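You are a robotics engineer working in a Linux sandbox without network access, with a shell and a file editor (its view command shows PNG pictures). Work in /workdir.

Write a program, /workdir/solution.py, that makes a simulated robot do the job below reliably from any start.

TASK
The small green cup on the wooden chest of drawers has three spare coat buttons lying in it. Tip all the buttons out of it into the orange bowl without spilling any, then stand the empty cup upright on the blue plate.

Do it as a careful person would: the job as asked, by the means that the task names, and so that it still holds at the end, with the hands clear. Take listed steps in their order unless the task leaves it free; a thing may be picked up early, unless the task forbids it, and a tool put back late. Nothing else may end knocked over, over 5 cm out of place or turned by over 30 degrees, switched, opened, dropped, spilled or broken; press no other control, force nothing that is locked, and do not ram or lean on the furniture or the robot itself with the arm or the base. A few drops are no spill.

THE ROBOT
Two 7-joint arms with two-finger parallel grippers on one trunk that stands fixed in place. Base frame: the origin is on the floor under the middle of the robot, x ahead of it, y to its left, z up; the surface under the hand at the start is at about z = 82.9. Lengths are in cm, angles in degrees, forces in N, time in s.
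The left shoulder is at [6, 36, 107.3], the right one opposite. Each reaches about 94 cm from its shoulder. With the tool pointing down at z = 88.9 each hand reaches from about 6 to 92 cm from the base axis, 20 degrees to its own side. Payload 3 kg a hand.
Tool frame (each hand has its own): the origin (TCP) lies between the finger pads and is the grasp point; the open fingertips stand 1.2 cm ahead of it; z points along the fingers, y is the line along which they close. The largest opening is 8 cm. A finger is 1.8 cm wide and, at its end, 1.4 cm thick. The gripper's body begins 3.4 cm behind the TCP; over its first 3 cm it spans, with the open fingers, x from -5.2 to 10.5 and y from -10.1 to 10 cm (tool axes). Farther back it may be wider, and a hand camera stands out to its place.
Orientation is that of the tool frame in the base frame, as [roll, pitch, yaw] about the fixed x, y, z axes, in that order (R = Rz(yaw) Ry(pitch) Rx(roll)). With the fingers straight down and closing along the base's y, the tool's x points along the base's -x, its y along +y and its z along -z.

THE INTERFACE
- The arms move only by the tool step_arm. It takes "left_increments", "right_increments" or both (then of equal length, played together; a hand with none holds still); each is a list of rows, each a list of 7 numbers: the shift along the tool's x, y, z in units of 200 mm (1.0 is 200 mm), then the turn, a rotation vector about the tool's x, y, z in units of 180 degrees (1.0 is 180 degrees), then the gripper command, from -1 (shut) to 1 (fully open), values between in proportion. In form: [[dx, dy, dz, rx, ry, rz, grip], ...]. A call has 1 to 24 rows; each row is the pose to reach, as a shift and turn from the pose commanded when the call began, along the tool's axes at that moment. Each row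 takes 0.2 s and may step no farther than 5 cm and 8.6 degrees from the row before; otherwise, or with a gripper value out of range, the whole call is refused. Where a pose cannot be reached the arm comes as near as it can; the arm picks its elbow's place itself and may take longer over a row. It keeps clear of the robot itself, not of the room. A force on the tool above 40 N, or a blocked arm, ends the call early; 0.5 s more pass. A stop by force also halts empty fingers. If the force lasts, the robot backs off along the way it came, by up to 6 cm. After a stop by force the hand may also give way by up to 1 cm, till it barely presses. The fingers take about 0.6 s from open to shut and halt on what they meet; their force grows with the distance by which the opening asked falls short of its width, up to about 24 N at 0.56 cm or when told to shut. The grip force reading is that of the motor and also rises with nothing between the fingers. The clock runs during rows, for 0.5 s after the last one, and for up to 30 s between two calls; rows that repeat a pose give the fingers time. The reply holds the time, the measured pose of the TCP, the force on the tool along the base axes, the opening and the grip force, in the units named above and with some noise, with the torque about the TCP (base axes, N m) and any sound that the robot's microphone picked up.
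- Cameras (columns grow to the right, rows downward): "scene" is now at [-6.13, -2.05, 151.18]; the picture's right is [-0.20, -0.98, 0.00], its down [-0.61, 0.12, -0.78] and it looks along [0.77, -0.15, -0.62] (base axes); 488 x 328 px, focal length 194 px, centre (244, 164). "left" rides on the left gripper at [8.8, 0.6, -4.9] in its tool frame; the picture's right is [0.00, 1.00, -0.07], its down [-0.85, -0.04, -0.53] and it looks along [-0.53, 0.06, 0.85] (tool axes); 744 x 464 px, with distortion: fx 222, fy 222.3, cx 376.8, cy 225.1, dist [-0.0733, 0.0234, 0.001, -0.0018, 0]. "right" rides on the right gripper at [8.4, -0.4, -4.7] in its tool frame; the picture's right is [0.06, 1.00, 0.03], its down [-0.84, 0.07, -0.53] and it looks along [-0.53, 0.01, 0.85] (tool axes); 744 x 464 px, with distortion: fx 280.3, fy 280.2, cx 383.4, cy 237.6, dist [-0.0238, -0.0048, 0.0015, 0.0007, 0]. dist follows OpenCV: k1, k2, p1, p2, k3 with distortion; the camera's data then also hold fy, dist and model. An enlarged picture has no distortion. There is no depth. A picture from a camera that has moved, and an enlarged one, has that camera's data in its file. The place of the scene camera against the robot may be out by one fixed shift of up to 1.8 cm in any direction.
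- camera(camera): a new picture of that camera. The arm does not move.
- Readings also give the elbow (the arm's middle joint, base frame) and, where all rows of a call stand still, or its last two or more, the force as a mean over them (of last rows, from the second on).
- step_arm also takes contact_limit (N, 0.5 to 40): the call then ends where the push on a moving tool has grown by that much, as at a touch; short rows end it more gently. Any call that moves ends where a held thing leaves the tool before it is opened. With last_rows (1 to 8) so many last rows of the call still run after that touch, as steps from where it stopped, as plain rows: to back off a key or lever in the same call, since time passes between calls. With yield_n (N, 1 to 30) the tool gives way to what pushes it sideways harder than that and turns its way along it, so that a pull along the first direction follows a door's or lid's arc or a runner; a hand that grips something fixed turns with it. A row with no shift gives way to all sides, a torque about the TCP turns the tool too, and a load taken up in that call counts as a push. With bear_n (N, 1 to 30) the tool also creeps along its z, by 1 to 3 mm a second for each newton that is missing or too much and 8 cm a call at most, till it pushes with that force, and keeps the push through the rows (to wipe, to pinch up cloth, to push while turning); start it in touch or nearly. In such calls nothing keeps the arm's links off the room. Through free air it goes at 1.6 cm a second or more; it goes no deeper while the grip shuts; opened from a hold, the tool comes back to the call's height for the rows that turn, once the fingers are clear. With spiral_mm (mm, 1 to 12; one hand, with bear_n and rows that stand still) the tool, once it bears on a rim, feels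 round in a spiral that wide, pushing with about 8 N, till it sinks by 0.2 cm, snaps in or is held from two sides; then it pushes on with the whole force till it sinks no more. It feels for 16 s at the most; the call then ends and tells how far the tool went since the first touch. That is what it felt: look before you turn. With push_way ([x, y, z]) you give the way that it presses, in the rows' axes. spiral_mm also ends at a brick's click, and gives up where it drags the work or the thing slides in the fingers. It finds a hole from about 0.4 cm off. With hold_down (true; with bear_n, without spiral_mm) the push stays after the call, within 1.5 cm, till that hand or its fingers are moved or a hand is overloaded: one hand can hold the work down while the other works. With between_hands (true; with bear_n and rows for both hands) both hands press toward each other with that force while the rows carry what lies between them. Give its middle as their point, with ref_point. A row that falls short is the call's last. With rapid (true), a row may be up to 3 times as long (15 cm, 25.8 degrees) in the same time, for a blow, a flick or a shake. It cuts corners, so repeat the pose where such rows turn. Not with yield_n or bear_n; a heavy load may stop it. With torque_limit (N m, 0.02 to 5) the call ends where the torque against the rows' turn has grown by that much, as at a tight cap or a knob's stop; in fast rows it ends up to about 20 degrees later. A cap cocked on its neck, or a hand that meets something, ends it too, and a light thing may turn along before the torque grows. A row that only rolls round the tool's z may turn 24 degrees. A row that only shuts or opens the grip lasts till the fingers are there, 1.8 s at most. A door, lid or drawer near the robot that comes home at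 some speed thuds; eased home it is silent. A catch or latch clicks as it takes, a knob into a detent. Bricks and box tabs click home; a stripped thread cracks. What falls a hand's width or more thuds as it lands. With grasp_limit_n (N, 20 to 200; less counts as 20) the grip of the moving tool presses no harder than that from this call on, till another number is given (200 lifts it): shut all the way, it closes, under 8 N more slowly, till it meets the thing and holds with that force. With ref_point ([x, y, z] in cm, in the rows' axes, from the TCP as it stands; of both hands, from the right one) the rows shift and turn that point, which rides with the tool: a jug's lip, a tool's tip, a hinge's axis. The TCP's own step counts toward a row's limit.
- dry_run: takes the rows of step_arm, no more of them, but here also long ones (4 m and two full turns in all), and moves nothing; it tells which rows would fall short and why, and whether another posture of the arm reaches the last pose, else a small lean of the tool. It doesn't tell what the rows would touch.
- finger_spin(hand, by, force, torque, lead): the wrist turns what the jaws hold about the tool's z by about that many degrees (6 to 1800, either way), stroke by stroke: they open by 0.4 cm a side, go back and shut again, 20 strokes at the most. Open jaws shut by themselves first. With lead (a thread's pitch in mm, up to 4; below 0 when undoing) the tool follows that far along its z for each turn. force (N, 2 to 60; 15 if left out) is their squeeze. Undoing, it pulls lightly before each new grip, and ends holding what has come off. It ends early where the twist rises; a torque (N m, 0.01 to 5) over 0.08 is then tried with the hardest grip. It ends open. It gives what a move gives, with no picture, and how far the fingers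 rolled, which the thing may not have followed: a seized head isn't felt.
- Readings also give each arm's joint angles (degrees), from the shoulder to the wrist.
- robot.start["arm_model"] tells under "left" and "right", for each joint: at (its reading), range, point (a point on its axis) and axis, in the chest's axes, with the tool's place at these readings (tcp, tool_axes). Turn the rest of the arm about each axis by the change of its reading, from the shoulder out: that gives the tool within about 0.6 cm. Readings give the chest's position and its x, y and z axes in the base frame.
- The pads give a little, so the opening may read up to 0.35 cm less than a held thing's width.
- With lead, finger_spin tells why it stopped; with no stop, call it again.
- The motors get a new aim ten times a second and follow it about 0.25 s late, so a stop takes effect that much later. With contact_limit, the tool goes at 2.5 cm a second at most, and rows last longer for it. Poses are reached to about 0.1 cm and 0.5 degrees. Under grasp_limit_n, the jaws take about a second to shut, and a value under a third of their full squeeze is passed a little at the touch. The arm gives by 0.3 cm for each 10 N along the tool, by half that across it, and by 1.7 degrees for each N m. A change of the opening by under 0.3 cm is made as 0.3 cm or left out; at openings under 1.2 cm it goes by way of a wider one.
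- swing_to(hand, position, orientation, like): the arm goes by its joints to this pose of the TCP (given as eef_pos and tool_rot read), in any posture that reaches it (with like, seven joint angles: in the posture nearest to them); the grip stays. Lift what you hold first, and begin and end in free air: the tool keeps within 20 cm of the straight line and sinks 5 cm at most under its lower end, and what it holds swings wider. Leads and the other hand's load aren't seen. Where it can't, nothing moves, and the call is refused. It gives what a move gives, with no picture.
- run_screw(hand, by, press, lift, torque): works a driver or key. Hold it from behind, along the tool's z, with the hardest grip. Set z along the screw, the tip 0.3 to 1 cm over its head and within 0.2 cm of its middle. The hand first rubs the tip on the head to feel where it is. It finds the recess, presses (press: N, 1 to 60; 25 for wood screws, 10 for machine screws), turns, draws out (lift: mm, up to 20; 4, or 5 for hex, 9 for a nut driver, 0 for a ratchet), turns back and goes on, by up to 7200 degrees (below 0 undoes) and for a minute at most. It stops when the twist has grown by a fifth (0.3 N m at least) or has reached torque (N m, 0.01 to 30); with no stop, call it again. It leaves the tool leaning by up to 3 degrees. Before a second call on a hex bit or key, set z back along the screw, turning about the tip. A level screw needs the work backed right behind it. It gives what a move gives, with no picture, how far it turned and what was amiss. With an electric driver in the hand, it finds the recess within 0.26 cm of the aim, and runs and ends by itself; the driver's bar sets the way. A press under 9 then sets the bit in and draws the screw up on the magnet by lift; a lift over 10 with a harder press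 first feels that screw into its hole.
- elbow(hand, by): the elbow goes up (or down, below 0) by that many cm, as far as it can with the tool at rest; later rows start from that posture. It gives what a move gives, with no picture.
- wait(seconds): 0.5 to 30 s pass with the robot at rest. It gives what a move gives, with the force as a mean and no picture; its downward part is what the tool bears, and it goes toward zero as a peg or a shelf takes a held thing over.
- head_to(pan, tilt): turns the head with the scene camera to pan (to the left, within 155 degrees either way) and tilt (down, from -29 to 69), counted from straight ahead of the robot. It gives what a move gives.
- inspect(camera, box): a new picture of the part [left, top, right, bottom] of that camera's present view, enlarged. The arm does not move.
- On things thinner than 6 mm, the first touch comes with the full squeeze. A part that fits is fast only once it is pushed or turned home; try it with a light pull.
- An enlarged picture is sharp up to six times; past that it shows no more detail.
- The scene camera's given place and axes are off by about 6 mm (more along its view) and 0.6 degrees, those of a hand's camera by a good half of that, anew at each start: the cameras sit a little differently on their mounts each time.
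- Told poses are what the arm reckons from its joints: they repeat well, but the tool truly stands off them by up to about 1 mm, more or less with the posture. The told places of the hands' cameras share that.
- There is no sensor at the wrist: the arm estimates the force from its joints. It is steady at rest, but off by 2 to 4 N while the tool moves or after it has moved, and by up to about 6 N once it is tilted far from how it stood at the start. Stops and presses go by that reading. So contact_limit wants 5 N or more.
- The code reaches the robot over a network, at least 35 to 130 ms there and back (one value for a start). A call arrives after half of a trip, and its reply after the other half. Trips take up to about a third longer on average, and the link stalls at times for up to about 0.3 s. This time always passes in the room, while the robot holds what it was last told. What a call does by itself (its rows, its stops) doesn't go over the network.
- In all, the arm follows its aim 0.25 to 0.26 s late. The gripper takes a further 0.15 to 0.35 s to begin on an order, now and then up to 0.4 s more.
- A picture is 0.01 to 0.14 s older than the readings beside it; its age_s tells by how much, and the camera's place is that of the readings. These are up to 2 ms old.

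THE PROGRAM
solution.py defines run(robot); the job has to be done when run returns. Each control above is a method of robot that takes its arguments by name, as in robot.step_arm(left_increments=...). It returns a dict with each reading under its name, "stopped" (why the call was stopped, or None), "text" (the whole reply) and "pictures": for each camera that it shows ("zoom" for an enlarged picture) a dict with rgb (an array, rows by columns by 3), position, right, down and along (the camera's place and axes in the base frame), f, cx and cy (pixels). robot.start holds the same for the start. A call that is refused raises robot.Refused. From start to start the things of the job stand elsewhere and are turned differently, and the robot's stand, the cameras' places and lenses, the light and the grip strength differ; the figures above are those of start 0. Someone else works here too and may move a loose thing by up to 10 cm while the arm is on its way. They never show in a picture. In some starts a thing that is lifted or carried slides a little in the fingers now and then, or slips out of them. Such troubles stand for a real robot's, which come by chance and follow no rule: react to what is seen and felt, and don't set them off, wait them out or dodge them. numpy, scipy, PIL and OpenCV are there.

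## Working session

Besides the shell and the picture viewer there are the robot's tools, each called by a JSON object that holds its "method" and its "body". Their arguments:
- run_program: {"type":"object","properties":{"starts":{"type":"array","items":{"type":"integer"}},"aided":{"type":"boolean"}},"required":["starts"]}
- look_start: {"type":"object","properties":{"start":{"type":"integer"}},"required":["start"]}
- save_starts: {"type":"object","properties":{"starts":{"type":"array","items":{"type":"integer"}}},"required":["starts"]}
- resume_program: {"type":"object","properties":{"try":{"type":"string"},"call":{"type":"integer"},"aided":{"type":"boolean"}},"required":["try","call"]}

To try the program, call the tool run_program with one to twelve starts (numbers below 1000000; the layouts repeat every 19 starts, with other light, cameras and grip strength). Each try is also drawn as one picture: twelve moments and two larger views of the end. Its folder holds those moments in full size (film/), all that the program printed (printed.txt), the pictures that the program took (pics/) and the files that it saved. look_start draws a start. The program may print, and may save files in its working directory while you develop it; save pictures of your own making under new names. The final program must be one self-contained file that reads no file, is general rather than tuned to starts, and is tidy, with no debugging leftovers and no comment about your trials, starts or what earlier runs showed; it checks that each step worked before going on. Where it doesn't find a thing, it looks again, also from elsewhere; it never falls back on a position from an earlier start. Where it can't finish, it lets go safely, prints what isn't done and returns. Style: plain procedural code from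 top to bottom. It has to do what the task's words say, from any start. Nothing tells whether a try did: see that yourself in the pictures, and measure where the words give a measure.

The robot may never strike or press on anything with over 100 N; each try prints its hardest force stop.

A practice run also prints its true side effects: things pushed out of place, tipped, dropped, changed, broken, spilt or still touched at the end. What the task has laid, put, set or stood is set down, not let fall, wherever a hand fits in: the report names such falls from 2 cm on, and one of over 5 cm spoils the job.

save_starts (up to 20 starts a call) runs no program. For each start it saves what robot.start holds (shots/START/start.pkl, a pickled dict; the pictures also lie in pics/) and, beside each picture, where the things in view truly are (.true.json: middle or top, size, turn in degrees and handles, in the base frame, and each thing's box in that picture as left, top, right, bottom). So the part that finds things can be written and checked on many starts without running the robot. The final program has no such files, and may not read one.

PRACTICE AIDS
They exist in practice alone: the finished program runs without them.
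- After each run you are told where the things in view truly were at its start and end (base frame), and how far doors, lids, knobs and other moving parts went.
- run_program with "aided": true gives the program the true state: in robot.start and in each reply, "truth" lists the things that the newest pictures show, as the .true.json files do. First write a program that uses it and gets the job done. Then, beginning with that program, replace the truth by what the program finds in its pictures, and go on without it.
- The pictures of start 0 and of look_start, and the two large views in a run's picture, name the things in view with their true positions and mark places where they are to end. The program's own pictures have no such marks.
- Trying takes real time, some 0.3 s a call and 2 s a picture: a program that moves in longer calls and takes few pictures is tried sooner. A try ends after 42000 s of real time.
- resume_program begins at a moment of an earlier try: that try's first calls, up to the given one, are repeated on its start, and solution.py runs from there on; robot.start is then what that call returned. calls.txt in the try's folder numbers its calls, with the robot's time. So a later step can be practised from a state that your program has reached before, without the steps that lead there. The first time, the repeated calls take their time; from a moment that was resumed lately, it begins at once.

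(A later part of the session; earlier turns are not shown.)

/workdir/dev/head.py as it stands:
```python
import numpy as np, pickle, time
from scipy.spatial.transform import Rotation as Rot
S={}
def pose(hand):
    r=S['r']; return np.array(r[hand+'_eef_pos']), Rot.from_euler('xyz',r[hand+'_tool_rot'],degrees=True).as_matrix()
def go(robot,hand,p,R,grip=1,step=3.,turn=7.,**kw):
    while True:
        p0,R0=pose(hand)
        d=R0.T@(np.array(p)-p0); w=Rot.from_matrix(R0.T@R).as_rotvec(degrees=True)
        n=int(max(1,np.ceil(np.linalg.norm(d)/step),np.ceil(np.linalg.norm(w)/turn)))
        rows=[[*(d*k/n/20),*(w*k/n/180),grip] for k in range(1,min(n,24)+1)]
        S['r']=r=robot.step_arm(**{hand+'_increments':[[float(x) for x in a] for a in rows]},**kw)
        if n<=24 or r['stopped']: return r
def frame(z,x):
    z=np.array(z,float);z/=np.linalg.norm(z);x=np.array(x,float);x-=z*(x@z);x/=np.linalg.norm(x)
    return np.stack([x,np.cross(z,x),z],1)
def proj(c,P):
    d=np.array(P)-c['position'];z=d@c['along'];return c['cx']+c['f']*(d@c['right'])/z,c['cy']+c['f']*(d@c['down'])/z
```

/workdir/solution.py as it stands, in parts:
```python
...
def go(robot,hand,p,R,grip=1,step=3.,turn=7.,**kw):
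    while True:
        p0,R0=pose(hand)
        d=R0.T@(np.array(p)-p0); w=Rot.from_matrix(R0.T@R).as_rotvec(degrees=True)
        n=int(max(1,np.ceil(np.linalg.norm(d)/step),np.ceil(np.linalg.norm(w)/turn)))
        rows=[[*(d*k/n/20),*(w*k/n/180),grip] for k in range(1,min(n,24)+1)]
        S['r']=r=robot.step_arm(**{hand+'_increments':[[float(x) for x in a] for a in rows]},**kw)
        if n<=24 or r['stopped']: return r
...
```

{"method": "run_program", "body": {"starts": [1], "aided": true}}

```text
start 1: the program ran to its end; ended at 54 s after 43 calls; force stops 0; side effects: none; picture: runs/005_start1/film.png
truly, at the start (base frame, cm): cup middle [65.6, 16.3, 86.7], turned -23.0 degrees; muesli bowl middle [65.1, -1.2, 86.5], turned 5.0 degrees; coat button middle [63.9, 17.0, 85.3], turned -43.0 degrees; side plate middle [86.7, -25.1, 84.6], turned -102.0 degrees; hand cream bottle middle [72.0, 31.3, 88.7], turned 162.0 degrees; earphone case middle [62.2, 35.5, 84.5], turned 180.0 degrees; cordless phone middle [95.6, 22.5, 97.4], turned -89.0 degrees; travel adapter middle [87.0, 32.3, 84.6], turned -177.0 degrees
truly, at the end (base frame, cm): cup middle [65.6, 16.2, 86.7], turned -23.0 degrees; muesli bowl middle [65.1, -1.2, 86.5], turned 5.0 degrees; side plate middle [86.7, -25.1, 84.6], turned -102.0 degrees; hand cream bottle middle [72.0, 31.3, 88.7], turned 162.0 degrees; earphone case middle [62.2, 35.5, 84.5], turned 180.0 degrees; cordless phone middle [95.6, 22.5, 97.4], turned -89.0 degrees; travel adapter middle [87.0, 32.3, 84.6], turned -177.0 degrees; phone charger middle [96.4, 22.5, 91.5], turned -89.0 degrees; phone charger plug middle [103.3, 8.7, 94.0], turned -89.0 degrees; top right pine drawer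 middle [72.7, -42.6, 65.7], slid to 0.0 (shut 0.0, open 31.4); top left pine drawer middle [71.3, 11.3, 65.7], slid to -0.0 (shut 0.0, open 31.4); phone charger cord middle [100.9, 11.0, 85.6]
truly, parts that move: top left pine drawer slides from 0 (shut) to 314 (open) mm: -0 at the start, -0 to -0 on the way, -0 at the end; top right pine drawer slides from 0 (shut) to 314 (open) mm: 0 at the start, 0 to 0 on the way, 0 at the end
[63.16, -3.13, 98.24] [95.9, 48.9, -69.6, 106.7, 58.2, 40.0, 24.2] [1.0, -1.0, -2.0] 6.21 20.9 None []
tilt 58 20.8 [62.35, -4.37, 98.06] [83.1, 39.6, -60.2, 102.7, 68.3, 54.8, 26.3] [1.2, 0.4, -1.4] 6.21 21.7 None []
tilt 79 22.4 [62.86, -4.18, 98.05] [70.6, 38.7, -53.3, 98.8, 78.6, 69.7, 28.6] [0.2, 0.6, -2.0] 6.21 21.3 None []
    [('cup', [-2.4, -4.9, 6.0], 80)]
tilt 89 24.4 [63.2, -3.77, 98.11] [64.8, 38.7, -49.6, 98.1, 83.8, 75.3, 29.9] [0.3, 1.1, -2.1] 6.21 21.4 None []
    [('cup', [-2.3, -4.8, 6.4], 89)]
tilt 95 25.9 [63.51, -3.55, 98.04] [61.0, 39.4, -47.3, 96.9, 86.4, 79.5, 31.3] [0.3, 2.1, -2.7] 6.21 21.7 None []
    [('cup', [-2.1, -4.8, 6.5], 95)]
tilt 100 27.3 [63.7, -3.38, 98.13] [58.9, 40.5, -46.7, 96.6, 90.4, 83.5, 32.0] [-0.6, 2.1, -3.5] 6.21 20.5 None []
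    [('cup', [-2.0, -4.7, 6.8], 101)]
tilt 106 28.9 [63.97, -2.98, 98.08] [55.8, 40.9, -44.6, 96.5, 93.3, 86.5, 33.6] [1.0, 0.7, -2.0] 6.21 20.8 None ['heard: thud']
    [('cup', [-1.8, -4.5, 7.0], 106)]
tilt 111 30.3 [64.18, -2.8, 98.19] [52.6, 41.7, -42.3, 95.8, 96.0, 90.0, 35.6] [1.5, 1.2, -2.4] 6.21 21.1 None []
    [('cup', [-1.6, -4.4, 7.3], 112)]
tilt 117 31.8 [64.31, -2.48, 98.05] [49.6, 42.4, -40.0, 95.8, 99.0, 93.1, 36.2] [0.4, 2.4, -3.1] 6.21 21.3 None []
    [('cup', [-1.5, -4.2, 7.4], 117)]
tilt 122 33.4 [64.67, -2.2, 98.09] [46.8, 43.3, -37.8, 95.5, 101.9, 95.8, 38.9] [0.9, 1.4, -4.0] 6.21 21.2 None []
    [('cup', [-1.1, -4.0, 7.7], 122)]
tilt 127 34.8 [64.72, -1.95, 98.12] [44.5, 43.5, -35.4, 96.5, 105.4, 98.1, 40.4] [0.2, 1.8, -2.8] 6.21 21.4 None []
    [('cup', [-1.0, -3.8, 8.1], 128)]
tilt 133 36.3 [64.92, -1.69, 98.14] [43.2, 45.0, -34.8, 96.3, 108.8, 101.6, 42.0] [0.1, 2.7, -3.3] 6.21 21.5 None ['heard: thud']
    [('cup', [-0.8, -3.5, 8.3], 133), ('coat button', [0.3, 2.1, -4.6], 169)]
tilt 140 38.3 [65.05, -1.28, 98.08] [39.8, 45.7, -30.9, 97.4, 113.5, 104.6, 45.6] [0.9, 0.8, -3.1] 6.21 21.6 None []
    [('cup', [-0.6, -3.2, 8.6], 140)]
set 50.6 [63.49, 17.14, 88.81] [4.4, 26.9, 12.8, 138.1, -1.8, -29.1, -7.5] [4.2, -0.1, 1.7] 6.21 21.1 stopped in row 9 (left hand): the force on the tool changed by as much as was asked; the commanded pose now lies on the row's line, as far along as the tool got ["stopped in row 9 (left hand): the force on the tool changed by as much as was asked; the commanded pose now lies on the row's line, as far along as the tool got"]
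open 51.8 [63.49, 17.14, 88.81] [4.4, 26.9, 12.8, 138.1, -1.8, -29.1, -7.5] [4.4, 0.2, 1.8] 8.0 0.1 None []
```

```bash
cd /workdir; head -6 runs/005_start1/printed.txt | cut -c1-250; cat > dev/mont.py <<'E'
import cv2,numpy as np
def mont(ims,cols,w=496,h=309,path='pics/a.png',labels=None):
    ims=[cv2.resize(np.ascontiguousarray(i),(w,h),interpolation=cv2.INTER_AREA) for i in ims]
    if labels:
        for i,l in zip(ims,labels): cv2.putText(i,str(l),(4,16),0,0.55,(255,255,0),1,cv2.LINE_AA)
    while len(ims)%cols: ims.append(np.zeros_like(ims[0]))
    cv2.imwrite(path,np.vstack([np.hstack(ims[k:k+cols]) for k in range(0,len(ims),cols)])[...,::-1])
E
python3 -c "
import sys,pickle;sys.path.insert(0,'dev')
from mont import *
o=pickle.load(open('runs/005_start1/explore.pkl','rb'))
k=['hover','down','up','t79','t100','t106','t111','t122','t127','t133','t140']
mont([list(o[n]['pictures'].values())[0]['rgb'] for n in k],3,labels=k)"
```

```text
hover 2.9 [63.47, 17.23, 97.89] [-27.9, 18.9, 55.1, 136.6, 42.8, -18.7, -50.5] [2.6, 1.4, 0.2] 8.0 0.1 None []
down 7.1 [63.5, 17.14, 88.85] [-24.0, 37.1, 50.2, 135.1, 32.8, -32.7, -50.8] [1.9, -0.8, 0.4] 8.0 0.1 None []
shut 8.7 [63.47, 17.19, 88.82] [-23.1, 36.5, 48.7, 135.6, 30.4, -32.9, -48.1] [1.7, -0.1, 0.5] 6.21 21.0 None []
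up 10.8 [63.51, 17.23, 98.89] [-25.9, 15.7, 51.8, 137.5, 37.5, -16.2, -43.8] [2.7, 0.4, -1.2] 6.21 21.1 None []
tilt 0 17.1 [64.75, -1.24, 98.01] [102.4, 63.8, -73.9, 111.2, 52.1, 22.9, 22.6] [2.4, 0.3, 0.1] 6.21 21.3 None []
tilt 29 19.1 [63.16, -3.13, 98.24] [95.9, 48.9, -69.6, 106.7, 58.2, 40.0, 24.2] [1.0, -1.0, -2.0] 6.21 20.9 None []
```

View /workdir/pics/a.png

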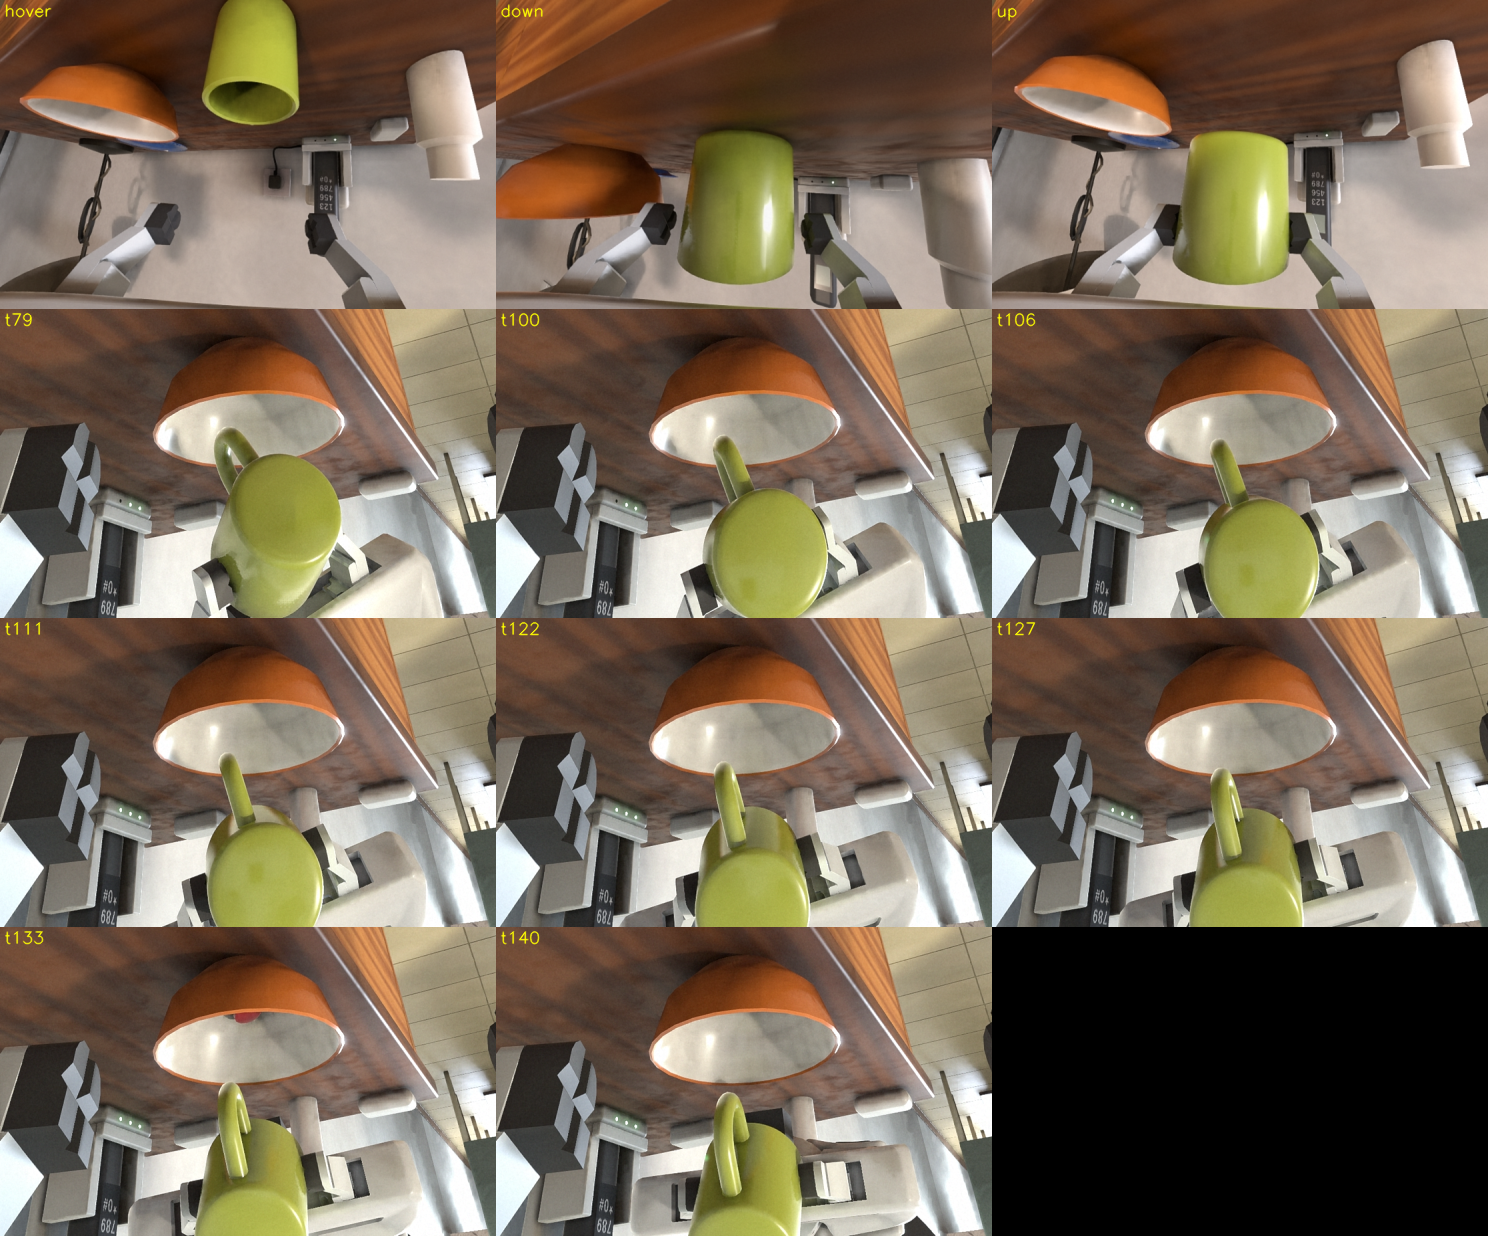

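```bash
cd /workdir; python3 -c "
import pickle,numpy as np
from scipy.spatial.transform import Rotation as Rot
for i in range(0,20,2):
    s=pickle.load(open(f'shots/{i}/start.pkl','rb'))
    for h in ['left','right']:
        c=s['pictures'][h]; R=Rot.from_euler('xyz',s[h+'_tool_rot'],degrees=True).as_matrix()
        print(i,h,c['model'],c['dist'],(R.T@(c['position']-s[h+'_eef_pos'])).round(1),(R.T@c['along']).round(2),'dist' in s['pictures']['scene'])
"
cat > dev/kin.py <<'E'
SIDE={'left':-1,'right':1}
UP=np.array([0,0,1.])
def unit(v): return v/np.maximum(np.linalg.norm(v,axis=-1,keepdims=True),1e-9)
def dot(a,b): return np.sum(a*b,axis=-1)
def angle_about(axis,a,b): return np.degrees(np.arctan2(dot(np.cross(a,b),axis),dot(a,b)))
def read_arm(start,hand):
    m=start['arm_model'][hand]; pts=np.array(m['point']); n=np.linalg.norm
    upper,fore=n(pts[3]-pts[1]),n(pts[4]-pts[3]); crank=n(pts[3]-pts[2])
    return dict(side=SIDE[hand],shoulder=pts[0]+start['chest position'],upper=upper,fore=fore,upper_skew=np.arcsin(crank/upper),fore_skew=np.arcsin(crank/fore),
        offset=n(np.cross(pts[6]-pts[5],m['axis'][6])),length=abs(dot(np.array(m['tcp'])-pts[5],np.array(m['axis'][6]))),range=np.array(m['range']))
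def posture(arm,p,R):
    z=R[...,2]; flange=p-arm['length']*z-arm['shoulder']; a,b=arm['upper'],arm['fore']
    wrist=flange-arm['offset']*unit(flange)*0.5
    for _ in range(14):
        span=np.linalg.norm(wrist,axis=-1); d=np.clip(span,15,a+b-0.3); out=unit(wrist*[1,1,0])
        rise=np.arcsin(wrist[...,2]/span)
        pitch=rise-np.arccos((b*b+d*d-a*a)/(2*b*d))-arm['fore_skew']
        fore=np.cos(pitch)[...,None]*out+np.sin(pitch)[...,None]*UP
        hinge=unit(np.cross(flange-wrist+b*fore,z))
        aim=flange-arm['offset']*np.cross(z,hinge)
        miss=np.linalg.norm(aim-wrist,axis=-1)
        wrist=wrist+0.6*(aim-wrist)
    lift=np.degrees(rise+np.arccos((a*a+d*d-b*b)/(2*a*d))+arm['upper_skew']); s=arm['side']
    q=np.stack([s*np.degrees(np.arctan2(out[...,1],out[...,0])),90-lift,0*lift,lift-np.degrees(pitch),s*angle_about(fore,np.cross(UP,out),hinge),angle_about(hinge,fore,z),s*angle_about(z,hinge,R[...,1])],-1)
    return dict(q=q,span=span,miss=miss,wrist=wrist+arm['shoulder'],fore=fore,hinge=hinge)
E
cat dev/head.py dev/kin.py > /tmp/t.py; cat >> /tmp/t.py <<'E'
s=pickle.load(open('shots/0/start.pkl','rb'))
E=lambda e:Rot.from_euler('xyz',e,degrees=True).as_matrix()
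for h in SIDE:
    arm=read_arm(s,h); print({k:v for k,v in arm.items() if k!='range'}); o=posture(arm,np.array(s[h+'_eef_pos']),E(s[h+'_tool_rot'])); print(o['q'].round(1),s[h+'_joint angles'],o['miss'])
arm=read_arm(s,'left')
for p,e,q in [([62.06, 1.99, 91.98],[24.7, -89.6, 155.1],[48.6, 29.5, -7.3, 123.9, -134.0, 68.5, -16.1]),([70.99, 6.96, 104.04],[-180.0, -31.9, 0.1],[33.3, 19.2, -9.2, 107.6, -23.6, 26.2, -135.8]),([85,10,112],[180,0,180],0)]:
    o=posture(arm,np.array(p),E(e)); print(o['q'].round(1),q,o['miss'],o['span'])
E
python3 /tmp/t.py
```

```text
0 left radial [-0.0733  0.0234  0.001  -0.0018  0.    ] [ 8.9  0.6 -4.8] [-0.53  0.06  0.85] False
0 right radial [-0.0238 -0.0048  0.0015  0.0007  0.    ] [ 8.3 -0.5 -4.7] [-0.53  0.01  0.85] False
2 left radial [-0.0536  0.0089 -0.0006 -0.0008  0.    ] [ 9.   0.5 -5.1] [-0.49  0.04  0.87] False
2 right radial [-0.0286  0.0176  0.0002  0.      0.    ] [ 9.1 -0.6 -5. ] [-0.54  0.01  0.84] False
4 left radial [-0.0814  0.0191  0.0008 -0.0007  0.    ] [ 9.1  0.2 -5. ] [-0.55 -0.05  0.83] False
4 right radial [-0.0239  0.0152 -0.0006 -0.0016  0.    ] [ 8.7  0.4 -4.8] [-0.58 -0.01  0.81] False
6 left radial [-0.0087 -0.0108 -0.0011  0.0012  0.    ] [ 9.6 -0.5 -5.2] [-0.62 -0.04  0.78] False
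6 right radial [-0.011  -0.0066  0.0013  0.0011  0.    ] [ 8.9 -0.6 -5. ] [-0.58 -0.04  0.81] False
8 left radial [-0.0675  0.0166 -0.0009 -0.0004  0.    ] [ 8.7  0.5 -5.2] [-0.5  -0.04  0.86] False
8 right radial [-0.0511  0.0188  0.0002 -0.001   0.    ] [ 9.3 -0.3 -5.1] [-0.62 -0.01  0.79] False
10 left radial [-0.0108 -0.0042  0.0002 -0.0022  0.    ] [ 8.9  0.6 -4.7] [-0.58 -0.01  0.82] False
10 right radial [-0.0472  0.0099 -0.0013  0.0009  0.    ] [ 8.5 -0.7 -5. ] [-0.58  0.05  0.81] False
12 left radial [-0.0742  0.0203 -0.0015  0.      0.    ] [ 9.2  0.1 -4.7] [-0.55  0.    0.83] False
12 right radial [-0.0697  0.0052  0.0005 -0.0003  0.    ] [ 8.8 -0.2 -4.9] [-0.6   0.04  0.8 ] False
14 left radial [-0.0583  0.012  -0.0001  0.0001  0.    ] [ 8.5  0.4 -4.7] [-0.49 -0.02  0.87] False
14 right radial [-0.0383  0.008  -0.0009 -0.0009  0.    ] [ 8.7  0.1 -5. ] [-0.53 -0.06  0.85] False
16 left radial [-0.005   0.0064 -0.0003 -0.0016  0.    ] [ 9.3  0.2 -5.1] [-0.6 -0.   0.8] False
16 right radial [-0.0132  0.0136  0.     -0.0002  0.    ] [ 9.3  0.3 -5. ] [-0.59  0.01  0.81] False
18 left radial [-0.0256 -0.0052 -0.0012  0.0005  0.    ] [ 9.1 -0.5 -5.1] [-0.57  0.03  0.82] False
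18 right radial [-0.0264  0.0322 -0.0014  0.0004  0.    ] [ 8.3 -0.3 -4.9] [-0.52 -0.05  0.86] False
{'side': -1, 'shoulder': array([  6.02,  36.01, 107.29]), 'upper': np.float64(32.660595524270526), 'fore': np.float64(39.278748707157156), 'upper_skew': np.float64(0.2553146801948968), 'fore_skew': np.float64(0.21157217156149097), 'offset': np.float64(8.796483920521885), 'length': np.float64(20.698353999999995)}
[ 21.1  -6.    0.  104.2   0.   81.9  21.1] [15.9, -6.0, 4.9, 104.2, 0.5, 81.9, 20.7] 3.809167103905442e-05
{'side': 1, 'shoulder': array([  6.02, -35.99, 107.29]), 'upper': np.float64(32.65665169609401), 'fore': np.float64(39.27182959832658), 'upper_skew': np.float64(0.2552686870913029), 'fore_skew': np.float64(0.21154622318244412), 'offset': np.float64(8.803074899678014), 'length': np.float64(20.699160000000003)}
[ -1.4  -8.7   0.  110.3   0.   78.4  -1.4] [-0.8, -8.7, -0.5, 110.3, -0.1, 78.4, -1.3] 3.770557472599607e-05
[  41.5   29.1    0.   124.4 -135.7   70.7  -18. ] [48.6, 29.5, -7.3, 123.9, -134.0, 68.5, -16.1] 8.36494186983891e-05 47.642507894559294
[  24.8   19.     0.   107.2  -28.9   27.3 -132.4] [33.3, 19.2, -9.2, 107.6, -23.6, 26.2, -135.8] 0.00014561991448732285 55.08753676634671
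[18.2 50.8  0.  37.3 -0.  92.  18.2] 0 3.1989266262478504e-05 78.57751340899918
```

```bash
cd /workdir; cat >> dev/kin.py <<'E'
def spin(axis,deg,v):
    t=np.radians(deg)[...,None]; return np.cos(t)*v+np.sin(t)*np.cross(axis,v)
def tool_pose(arm,q):
    s=arm['side']; out=spin(UP,s*q[...,0],np.array([1.,0,0])); across=np.cross(UP,out)
    fore=spin(across,q[...,1]+q[...,3],UP)
    wrist=arm['shoulder']+arm['upper']*spin(across,q[...,1]+np.degrees(arm['upper_skew']),UP)+arm['fore']*spin(across,q[...,1]+q[...,3]-np.degrees(arm['fore_skew']),UP)
    hinge=spin(fore,s*q[...,4],across); z=spin(hinge,q[...,5],fore); y=spin(z,s*q[...,6],hinge)
    return wrist+arm['offset']*np.cross(z,hinge)+arm['length']*z,np.stack([np.cross(y,z),y,z],-1)
E
cat dev/head.py dev/kin.py > solution.py; cat >> solution.py <<'E'
import cv2
def follow(robot,hand,P,Rs):
    for k in range(0,len(P),24):
        p0,R0=pose(hand)
        rows=[[*(R0.T@(p-p0)/20),*(Rot.from_matrix(R0.T@R).as_rotvec()/np.pi),1.] for p,R in zip(P[k:k+24],Rs[k:k+24])]
        S['r']=robot.step_arm(**{hand+'_increments':np.array(rows).tolist()})
def pix(c,P):
    d=np.array(P)-c['position']; v=np.array([[d@c['right'],d@c['down'],d@c['along']]])
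    K=np.array([[c['f'],0,c['cx']],[0,c.get('fy',c['f']),c['cy']],[0,0,1]])
    return cv2.projectPoints(v,np.zeros(3),np.zeros(3),K,np.array(c.get('dist',np.zeros(5))))[0][0,0],v[0,2]
def run(robot):
    S['r']=robot.start; out={'start':robot.start}
    T={t['name']:t for t in robot.start['truth']}
    z0=T['cup']['foot_top_z'][0]
    hand='left' if T['cup']['centre'][1]>0 else 'right'
    arm=read_arm(robot.start,hand); p0,R0=pose(hand); c=robot.start['pictures'][hand]; lens=R0.T@(c['position']-p0)
    for name in ['muesli bowl','cup']:
        tgt=np.array([*T[name]['centre'][:2],z0+42]); back=unit((arm['shoulder']-tgt)*[1,1,0])
        yaw,k=[a.ravel() for a in np.meshgrid(np.arange(0,360,15.),np.arange(0,41,2.))]
        R=Rot.from_euler('yz',np.c_[yaw*0+212,yaw],degrees=True).as_matrix(); p=tgt+k[:,None]*back-R@lens
        o=posture(arm,p,R); q=o['q']; q0=posture(arm,*pose(hand))['q']
        ok=(o['span']<70)&(q[:,5]>25)&(q>arm['range'][:,0]+15).all(1)&(q<arm['range'][:,1]-15).all(1)
        i=np.argmin(np.where(ok,k+0.02*abs(q-q0).sum(1),1e9))
        P,Rs=tool_pose(arm,q0+np.linspace(0,1,400)[:,None]*(q[i]-q0)); r=Rot.from_matrix(Rs)
        s=np.r_[0,np.cumsum(np.maximum(np.linalg.norm(np.diff(P,axis=0),axis=1)/3,np.degrees((r[:-1].inv()*r[1:]).magnitude())/7))]
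        j=np.minimum(np.searchsorted(s,np.linspace(0,s[-1],int(s[-1])+2)[1:]),399)
        follow(robot,hand,P[j],Rs[j])
        print(name,k[i],'low',(P[:,2].min()-z0).round(1),q[i].round(0),S['r'][hand+'_joint angles'])
        r=out[name]=robot.camera(camera=hand); c=r['pictures'][hand]
        for n,rad in [('cup',7),('muesli bowl',10)]:
            (u,v),d=pix(c,T[n]['centre']); h=rad*c['f']/d
            box=np.clip([u-1.6*h,v-h,u+1.6*h,v+h],0,[744,464,744,464])
            out[name+'/'+n]=robot.inspect(camera=hand,box=[int(b) for b in box])
    pickle.dump(out,open('survey.pkl','wb'))
E
```

```text
(no output)
```

{"method": "run_program", "body": {"starts": [2,5,10], "aided": true}}

```text
start 2: the program ran to its end; ended at 8 s after 8 calls; force stops 0; side effects: none; picture: runs/006_start2/film.png
truly, at the start (base frame, cm): cup middle [71.9, -29.1, 85.2], turned 140.0 degrees; muesli bowl middle [73.8, -53.2, 85.0], turned -46.0 degrees; side plate middle [53.0, -67.0, 83.1], turned -107.0 degrees
truly, at the end (base frame, cm): cup middle [71.9, -29.1, 85.2], turned 140.0 degrees; muesli bowl middle [73.8, -53.2, 85.0], turned -46.0 degrees; coat button middle [73.4, -30.3, 83.8], turned 120.0 degrees; side plate middle [53.0, -67.0, 83.1], turned -107.0 degrees; hand cream bottle middle [78.3, -20.4, 86.8], turned 144.0 degrees; cordless phone middle [94.4, -38.9, 96.9], turned -129.0 degrees; earphone case middle [79.1, -8.2, 82.9], turned 102.0 degrees; phone charger middle [95.0, -39.3, 90.0], turned -129.0 degrees; travel adapter middle [94.5, -21.4, 83.0], turned 89.0 degrees; phone charger plug middle [91.2, -54.3, 92.5], turned -129.0 degrees; phone charger cord middle [90.9, -51.0, 84.1]
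muesli bowl 0.0 low 32.9 [ -2.  21.   0.  82. -33.  78. -84.] [-6.5, 21.4, 5.9, 81.8, -34.7, 78.5, -83.4]
cup 0.0 low 32.9 [ 19.  17.   0.  88. -32.  80. -79.] [-36.1, 41.3, 78.5, 83.8, -69.2, 102.0, -64.5]

start 5: the program ran to its end; ended at 6 s after 8 calls; force stops 0; side effects: none; picture: runs/006_start5/film.png
truly, at the start (base frame, cm): cup middle [68.3, 13.2, 85.3], turned -3.0 degrees; muesli bowl middle [54.2, -5.1, 85.1], turned 130.0 degrees; coat button middle [66.4, 13.3, 83.9], turned -23.0 degrees; side plate middle [87.2, -12.0, 83.1], turned -126.0 degrees; cordless phone middle [65.7, 25.7, 95.7], turned -46.0 degrees; hand cream bottle middle [42.9, 7.8, 86.7], turned -126.0 degrees; phone charger middle [66.3, 26.2, 90.0], turned -46.0 degrees; phone charger plug middle [80.7, 20.7, 92.5], turned -46.0 degrees; travel adapter middle [56.6, 34.2, 83.1], turned -173.0 degrees; earphone case middle [33.2, 13.6, 83.0], turned 164.0 degrees; phone charger cord middle [77.3, 20.8, 84.2]
truly, at the end (base frame, cm): cup middle [68.3, 13.2, 85.3], turned -3.0 degrees; muesli bowl middle [54.2, -5.1, 85.1], turned 130.0 degrees; coat button middle [66.4, 13.3, 83.9], turned -23.0 degrees; side plate middle [87.2, -12.0, 83.1], turned -126.0 degrees; cordless phone middle [65.7, 25.7, 95.7], turned -46.0 degrees; phone charger plug middle [80.7, 20.7, 92.5], turned -46.0 degrees; phone charger middle [66.3, 26.2, 90.0], turned -46.0 degrees; phone charger cord middle [77.3, 20.8, 84.2]; travel adapter middle [56.6, 34.2, 83.1], turned -173.0 degrees; hand cream bottle middle [42.9, 7.8, 86.7], turned -126.0 degrees
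muesli bowl 0.0 low 33.3 [ 28.   5.   0. 105.  34.  67.  90.] [19.0, 5.3, 9.3, 104.4, 33.5, 66.6, 90.7]
cup 0.0 low 33.3 [  9.   6.   0. 105.  34.  60. 100.] [9.6, 5.7, -0.1, 104.8, 34.0, 59.4, 99.5]

start 10: the program ran to its end; ended at 6 s after 8 calls; force stops 0; side effects: none; picture: runs/006_start10/film.png
truly, at the start (base frame, cm): cup middle [73.0, 17.3, 86.4], turned -128.0 degrees; muesli bowl middle [61.5, 0.3, 86.2], turned -128.0 degrees; side plate middle [78.0, -23.9, 84.3], turned 96.0 degrees; hand cream bottle middle [67.0, 25.2, 88.2], turned -174.0 degrees; earphone case middle [65.7, 35.9, 86.6], turned 127.0 degrees
truly, at the end (base frame, cm): cup middle [73.0, 17.3, 86.4], turned -128.0 degrees; muesli bowl middle [61.5, 0.3, 86.2], turned -128.0 degrees; coat button middle [74.1, 18.7, 85.0], turned -148.0 degrees; side plate middle [78.0, -23.9, 84.3], turned 96.0 degrees; cordless phone middle [93.9, 21.9, 97.9], turned -92.0 degrees; hand cream bottle middle [67.0, 25.2, 88.2], turned -174.0 degrees; earphone case middle [65.7, 35.9, 86.6], turned 127.0 degrees; travel adapter middle [85.1, 34.3, 86.4], turned 109.0 degrees; phone charger middle [94.7, 21.9, 91.2], turned -92.0 degrees; phone charger plug middle [100.7, 7.7, 93.7], turned -92.0 degrees; phone charger cord middle [98.4, 10.1, 85.3]
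muesli bowl 0.0 low 33.3 [20. 14.  0. 91. 33. 75. 86.] [11.5, 14.1, 9.5, 90.6, 30.7, 74.6, 87.6]
cup 0.0 low 33.2 [ 4. 14.  0. 92. 33. 66. 98.] [3.6, 13.8, 0.9, 92.3, 33.1, 65.8, 97.8]
```

```bash
cd /workdir; python3 - <<'E'
s=open('solution.py').read()
s=s.replace("    for name in ['muesli bowl','cup']:","    other='right' if hand=='left' else 'left'\n    go(robot,other,[46,-36*SIDE[other],z0+40],pose(other)[1]); out['park']=robot.camera(camera=other)\n    for name in ['muesli bowl','cup']:")
s=s.replace("        print(name,k[i]","        if hand=='right': print(name,k[i]")
open('solution.py','w').write(s)
E
```

```text
(no output)
```

{"method": "run_program", "body": {"starts": [0,1,21,3,4,24,6,7,8,9], "aided": true}}

```text
start 0: the program ran to its end; ended at 11 s after 11 calls; force stops 0; side effects: none; picture: runs/007_start0/film.png
truly, at the start (base frame, cm): cup middle [75.7, 4.4, 86.2], turned -82.0 degrees; muesli bowl middle [88.8, -9.0, 86.0], turned -175.0 degrees; side plate middle [65.9, -26.2, 84.0], turned -33.0 degrees; hall table lamp middle [85.2, -55.0, 115.4], turned -149.0 degrees; hand cream bottle middle [70.3, 21.8, 88.2], turned 121.0 degrees; earphone case middle [66.1, 30.7, 84.0], turned 153.0 degrees
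truly, at the end (base frame, cm): cup middle [75.7, 4.4, 86.2], turned -82.0 degrees; muesli bowl middle [88.8, -9.0, 86.0], turned -175.0 degrees; coat button middle [75.5, 6.3, 84.7], turned -102.0 degrees; side plate middle [65.9, -26.2, 84.0], turned -33.0 degrees; hand cream bottle middle [70.3, 21.8, 88.2], turned 121.0 degrees; cordless phone middle [98.4, 18.8, 96.6], turned -95.0 degrees; phone charger plug middle [104.5, 4.2, 93.4], turned -95.0 degrees; earphone case middle [66.1, 30.7, 84.0], turned 153.0 degrees; phone charger middle [99.1, 18.7, 90.9], turned -95.0 degrees; phone charger cord middle [102.3, 6.8, 85.0]

start 1: the program ran to its end; ended at 6 s after 10 calls; force stops 0; side effects: none; picture: runs/007_start1/film.png
truly, at the start (base frame, cm): cup middle [65.6, 16.3, 86.7], turned -23.0 degrees; muesli bowl middle [65.1, -1.2, 86.5], turned 5.0 degrees; coat button middle [63.9, 17.0, 85.3], turned -43.0 degrees; side plate middle [86.7, -25.1, 84.6], turned -102.0 degrees; hand cream bottle middle [72.0, 31.3, 88.7], turned 162.0 degrees; earphone case middle [62.2, 35.5, 84.5], turned 180.0 degrees; cordless phone middle [95.6, 22.5, 97.4], turned -89.0 degrees; travel adapter middle [87.0, 32.3, 84.6], turned -177.0 degrees
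truly, at the end (base frame, cm): cup middle [65.6, 16.3, 86.7], turned -23.0 degrees; muesli bowl middle [65.1, -1.2, 86.5], turned 5.0 degrees; coat button middle [63.9, 17.0, 85.3], turned -43.0 degrees; side plate middle [86.7, -25.1, 84.6], turned -102.0 degrees; hand cream bottle middle [72.0, 31.3, 88.7], turned 162.0 degrees; cordless phone middle [95.6, 22.5, 97.4], turned -89.0 degrees; earphone case middle [62.2, 35.5, 84.5], turned 180.0 degrees; travel adapter middle [87.0, 32.3, 84.6], turned -177.0 degrees; phone charger middle [96.4, 22.5, 91.5], turned -89.0 degrees; phone charger plug middle [103.3, 8.7, 94.0], turned -89.0 degrees

start 21: the program ran to its end; ended at 10 s after 10 calls; force stops 0; side effects: none; picture: runs/007_start21/film.png
truly, at the start (base frame, cm): cup middle [71.9, -29.1, 85.2], turned 140.0 degrees; muesli bowl middle [73.8, -53.2, 85.0], turned -46.0 degrees; side plate middle [53.0, -67.0, 83.1], turned -107.0 degrees
truly, at the end (base frame, cm): cup middle [71.9, -29.1, 85.2], turned 140.0 degrees; muesli bowl middle [73.8, -53.2, 85.0], turned -46.0 degrees; coat button middle [73.4, -30.3, 83.8], turned 120.0 degrees; side plate middle [53.0, -67.0, 83.1], turned -107.0 degrees; hand cream bottle middle [78.3, -20.4, 86.8], turned 144.0 degrees; cordless phone middle [94.4, -38.9, 96.9], turned -129.0 degrees; earphone case middle [79.1, -8.2, 82.9], turned 102.0 degrees; travel adapter middle [94.5, -21.4, 83.0], turned 89.0 degrees; phone charger middle [95.0, -39.3, 90.0], turned -129.0 degrees; phone charger plug middle [91.2, -54.3, 92.5], turned -129.0 degrees
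muesli bowl 0.0 low 32.8 [ -2.  23.   0.  79. -33.  78. -85.] [-3.7, 23.5, 2.4, 78.9, -33.4, 78.9, -84.5]
cup 0.0 low 32.7 [ 19.  19.   0.  85. -32.  80. -79.] [10.5, 19.1, 10.7, 85.3, -36.3, 81.7, -76.8]

start 3: the program ran to its end; ended at 9 s after 10 calls; force stops 0; side effects: none; picture: runs/007_start3/film.png
truly, at the start (base frame, cm): cup middle [82.3, 13.4, 84.8], turned 86.0 degrees; muesli bowl middle [80.7, -1.6, 84.6], turned -98.0 degrees; coat button middle [82.2, 11.5, 83.4], turned 66.0 degrees; side plate middle [86.2, -23.1, 82.7], turned -15.0 degrees; hand cream bottle middle [74.6, 34.4, 86.2], turned -160.0 degrees; earphone case middle [66.0, 36.1, 82.5], turned 175.0 degrees; cordless phone middle [100.3, 24.5, 95.3], turned -89.0 degrees
truly, at the end (base frame, cm): cup middle [82.3, 13.4, 84.8], turned 86.0 degrees; muesli bowl middle [80.7, -1.6, 84.6], turned -98.0 degrees; coat button middle [82.2, 11.5, 83.4], turned 66.0 degrees; side plate middle [86.2, -23.1, 82.7], turned -15.0 degrees; cordless phone middle [100.3, 24.5, 95.3], turned -89.0 degrees; phone charger plug middle [107.9, 10.6, 92.1], turned -89.0 degrees; hand cream bottle middle [74.6, 34.4, 86.2], turned -160.0 degrees; phone charger middle [101.0, 24.5, 89.6], turned -89.0 degrees; phone charger cord middle [105.4, 13.0, 83.7]; earphone case middle [66.0, 36.1, 82.5], turned 175.0 degrees; travel adapter middle [94.2, 34.8, 83.5], turned -138.0 degrees

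start 4: the program ran to its end; ended at 7 s after 10 calls; force stops 0; side effects: none; picture: runs/007_start4/film.png
truly, at the start (base frame, cm): cup middle [82.3, 12.2, 85.8], turned 69.0 degrees; muesli bowl middle [67.5, 3.4, 85.6], turned 89.0 degrees; side plate middle [78.6, -28.2, 83.6], turned -56.0 degrees; earphone case middle [70.7, 34.2, 86.2], turned 41.0 degrees; hand cream bottle middle [78.8, 30.3, 87.4], turned 148.0 degrees; cordless phone middle [100.6, 16.7, 97.5], turned -96.0 degrees
truly, at the end (base frame, cm): cup middle [82.3, 12.2, 85.8], turned 69.0 degrees; muesli bowl middle [67.5, 3.4, 85.6], turned 89.0 degrees; coat button middle [81.6, 10.5, 84.3], turned 49.0 degrees; coat button middle [81.6, 10.5, 83.8], turned 49.0 degrees; coat button middle [81.6, 10.5, 83.3], turned 49.0 degrees; side plate middle [78.6, -28.2, 83.6], turned -56.0 degrees; cordless phone middle [100.6, 16.7, 97.5], turned -96.0 degrees; hand cream bottle middle [78.8, 30.3, 87.4], turned 148.0 degrees; earphone case middle [70.7, 34.2, 86.2], turned 41.0 degrees; phone charger middle [101.4, 16.6, 90.5], turned -96.0 degrees; travel adapter middle [92.4, 31.0, 83.6], turned -148.0 degrees; phone charger plug middle [106.4, 2.0, 93.0], turned -96.0 degrees; phone charger cord middle [104.3, 4.6, 84.6]

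start 24: the program ran to its end; ended at 8 s after 10 calls; force stops 0; side effects: none; picture: runs/007_start24/film.png
truly, at the start (base frame, cm): cup middle [68.3, 13.2, 85.3], turned -3.0 degrees; muesli bowl middle [54.2, -5.1, 85.1], turned 130.0 degrees; coat button middle [66.4, 13.3, 83.9], turned -23.0 degrees; side plate middle [87.2, -12.1, 83.1], turned -126.0 degrees; cordless phone middle [65.7, 25.7, 95.7], turned -46.0 degrees; phone charger middle [66.3, 26.2, 90.0], turned -46.0 degrees; phone charger plug middle [80.7, 20.7, 92.5], turned -46.0 degrees; travel adapter middle [56.6, 34.2, 83.1], turned -173.0 degrees
truly, at the end (base frame, cm): cup middle [68.3, 13.2, 85.3], turned -3.0 degrees; muesli bowl middle [54.2, -5.1, 85.1], turned 130.0 degrees; coat button middle [66.4, 13.3, 83.9], turned -23.0 degrees; side plate middle [87.2, -12.1, 83.1], turned -126.0 degrees; cordless phone middle [65.7, 25.7, 95.7], turned -46.0 degrees; phone charger plug middle [80.7, 20.7, 92.5], turned -46.0 degrees; phone charger middle [66.3, 26.2, 90.0], turned -46.0 degrees; phone charger cord middle [77.3, 20.8, 84.2]; travel adapter middle [56.6, 34.2, 83.1], turned -173.0 degrees; hand cream bottle middle [42.9, 7.8, 86.7], turned -126.0 degrees

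start 6: the program ran to its end; ended at 11 s after 11 calls; force stops 0; side effects: none; picture: runs/007_start6/film.png
truly, at the start (base frame, cm): cup middle [81.6, 7.0, 86.4], turned 22.0 degrees; muesli bowl middle [62.4, -23.1, 86.2], turned 170.0 degrees; side plate middle [86.7, -30.0, 84.2], turned -51.0 degrees; earphone case middle [67.4, 25.7, 85.2], turned -163.0 degrees
truly, at the end (base frame, cm): cup middle [81.6, 7.0, 86.4], turned 22.0 degrees; muesli bowl middle [62.4, -23.1, 86.2], turned 170.0 degrees; coat button middle [79.8, 6.3, 84.9], turned 2.0 degrees; side plate middle [86.7, -30.0, 84.2], turned -51.0 degrees; cordless phone middle [97.5, 16.5, 97.1], turned -95.0 degrees; phone charger plug middle [103.6, 1.9, 93.6], turned -95.0 degrees; hand cream bottle middle [76.8, 27.5, 88.4], turned 144.0 degrees; phone charger middle [98.3, 16.4, 91.1], turned -95.0 degrees; earphone case middle [67.4, 25.7, 85.2], turned -163.0 degrees; phone charger cord middle [101.4, 4.5, 85.2]; travel adapter middle [93.8, 30.8, 86.3], turned 90.0 degrees

start 7: the program ran to its end; ended at 9 s after 10 calls; force stops 0; side effects: none; picture: runs/007_start7/film.png
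truly, at the start (base frame, cm): cup middle [76.8, 28.2, 86.0], turned -101.0 degrees; muesli bowl middle [67.4, 3.2, 85.8], turned -168.0 degrees; coat button middle [77.1, 30.0, 84.6], turned -121.0 degrees; side plate middle [81.1, -17.7, 83.8], turned -99.0 degrees; hand cream bottle middle [74.1, 39.9, 87.6], turned -169.0 degrees
truly, at the end (base frame, cm): cup middle [76.8, 28.2, 86.0], turned -101.0 degrees; muesli bowl middle [67.4, 3.2, 85.8], turned -168.0 degrees; coat button middle [77.1, 30.0, 84.6], turned -121.0 degrees; side plate middle [81.1, -17.7, 83.8], turned -99.0 degrees; cordless phone middle [95.8, 32.8, 96.1], turned -87.0 degrees; hand cream bottle middle [74.1, 39.9, 87.6], turned -169.0 degrees; earphone case middle [65.8, 43.5, 83.7], turned -159.0 degrees; phone charger middle [96.6, 32.8, 90.7], turned -87.0 degrees; phone charger plug middle [103.9, 19.2, 93.2], turned -87.0 degrees; travel adapter middle [94.2, 43.2, 83.8], turned -155.0 degrees; phone charger cord middle [101.3, 21.5, 84.9]

start 8: the program ran to its end; ended at 7 s after 10 calls; force stops 0; side effects: none; picture: runs/007_start8/film.png
truly, at the start (base frame, cm): cup middle [79.0, 19.9, 84.8], turned -173.0 degrees; muesli bowl middle [64.2, 8.2, 84.6], turned -159.0 degrees; side plate middle [85.3, -19.3, 82.7], turned -92.0 degrees; hand cream bottle middle [69.9, 27.3, 86.6], turned -160.0 degrees; earphone case middle [63.3, 41.6, 82.5], turned 1.0 degrees; cordless phone middle [93.7, 27.1, 95.0], turned -88.0 degrees; travel adapter middle [87.9, 38.3, 82.7], turned -159.0 degrees
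truly, at the end (base frame, cm): cup middle [79.0, 19.9, 84.8], turned -173.0 degrees; muesli bowl middle [64.2, 8.2, 84.6], turned -159.0 degrees; coat button middle [80.9, 20.1, 83.4], turned 167.0 degrees; side plate middle [85.3, -19.3, 82.7], turned -92.0 degrees; cordless phone middle [93.7, 27.1, 95.0], turned -88.0 degrees; hand cream bottle middle [69.9, 27.3, 86.6], turned -160.0 degrees; phone charger middle [94.5, 27.2, 89.6], turned -88.0 degrees; phone charger plug middle [101.5, 13.4, 92.1], turned -88.0 degrees; travel adapter middle [87.9, 38.3, 82.7], turned -159.0 degrees; phone charger cord middle [99.1, 15.7, 83.7]; earphone case middle [63.3, 41.6, 82.5], turned 1.0 degrees

start 9: the program ran to its end; ended at 14 s after 11 calls; force stops 0; side effects: none; picture: runs/007_start9/film.png
truly, at the start (base frame, cm): cup middle [90.5, 22.1, 86.4], turned -38.0 degrees; muesli bowl middle [63.1, 16.2, 86.2], turned 40.0 degrees; side plate middle [69.3, -11.3, 84.3], turned 89.0 degrees; hall table lamp middle [93.9, -43.3, 115.7], turned -173.0 degrees; earphone case middle [59.7, 37.4, 85.3], turned -160.0 degrees
truly, at the end (base frame, cm): cup middle [90.5, 22.1, 86.4], turned -38.0 degrees; muesli bowl middle [63.1, 16.2, 86.2], turned 40.0 degrees; coat button middle [89.1, 23.3, 85.0], turned -58.0 degrees; side plate middle [69.3, -11.3, 84.3], turned 89.0 degrees; cordless phone middle [93.5, 35.2, 98.1], turned -83.0 degrees; phone charger plug middle [102.4, 22.1, 93.7], turned -83.0 degrees; phone charger middle [94.3, 35.3, 91.2], turned -83.0 degrees; phone charger cord middle [99.7, 24.2, 85.3]; hand cream bottle middle [70.8, 41.6, 88.6], turned -152.0 degrees; travel adapter middle [84.0, 47.9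, 84.3], turned -159.0 degrees; earphone case middle [59.7, 37.4, 85.3], turned -160.0 degrees
```

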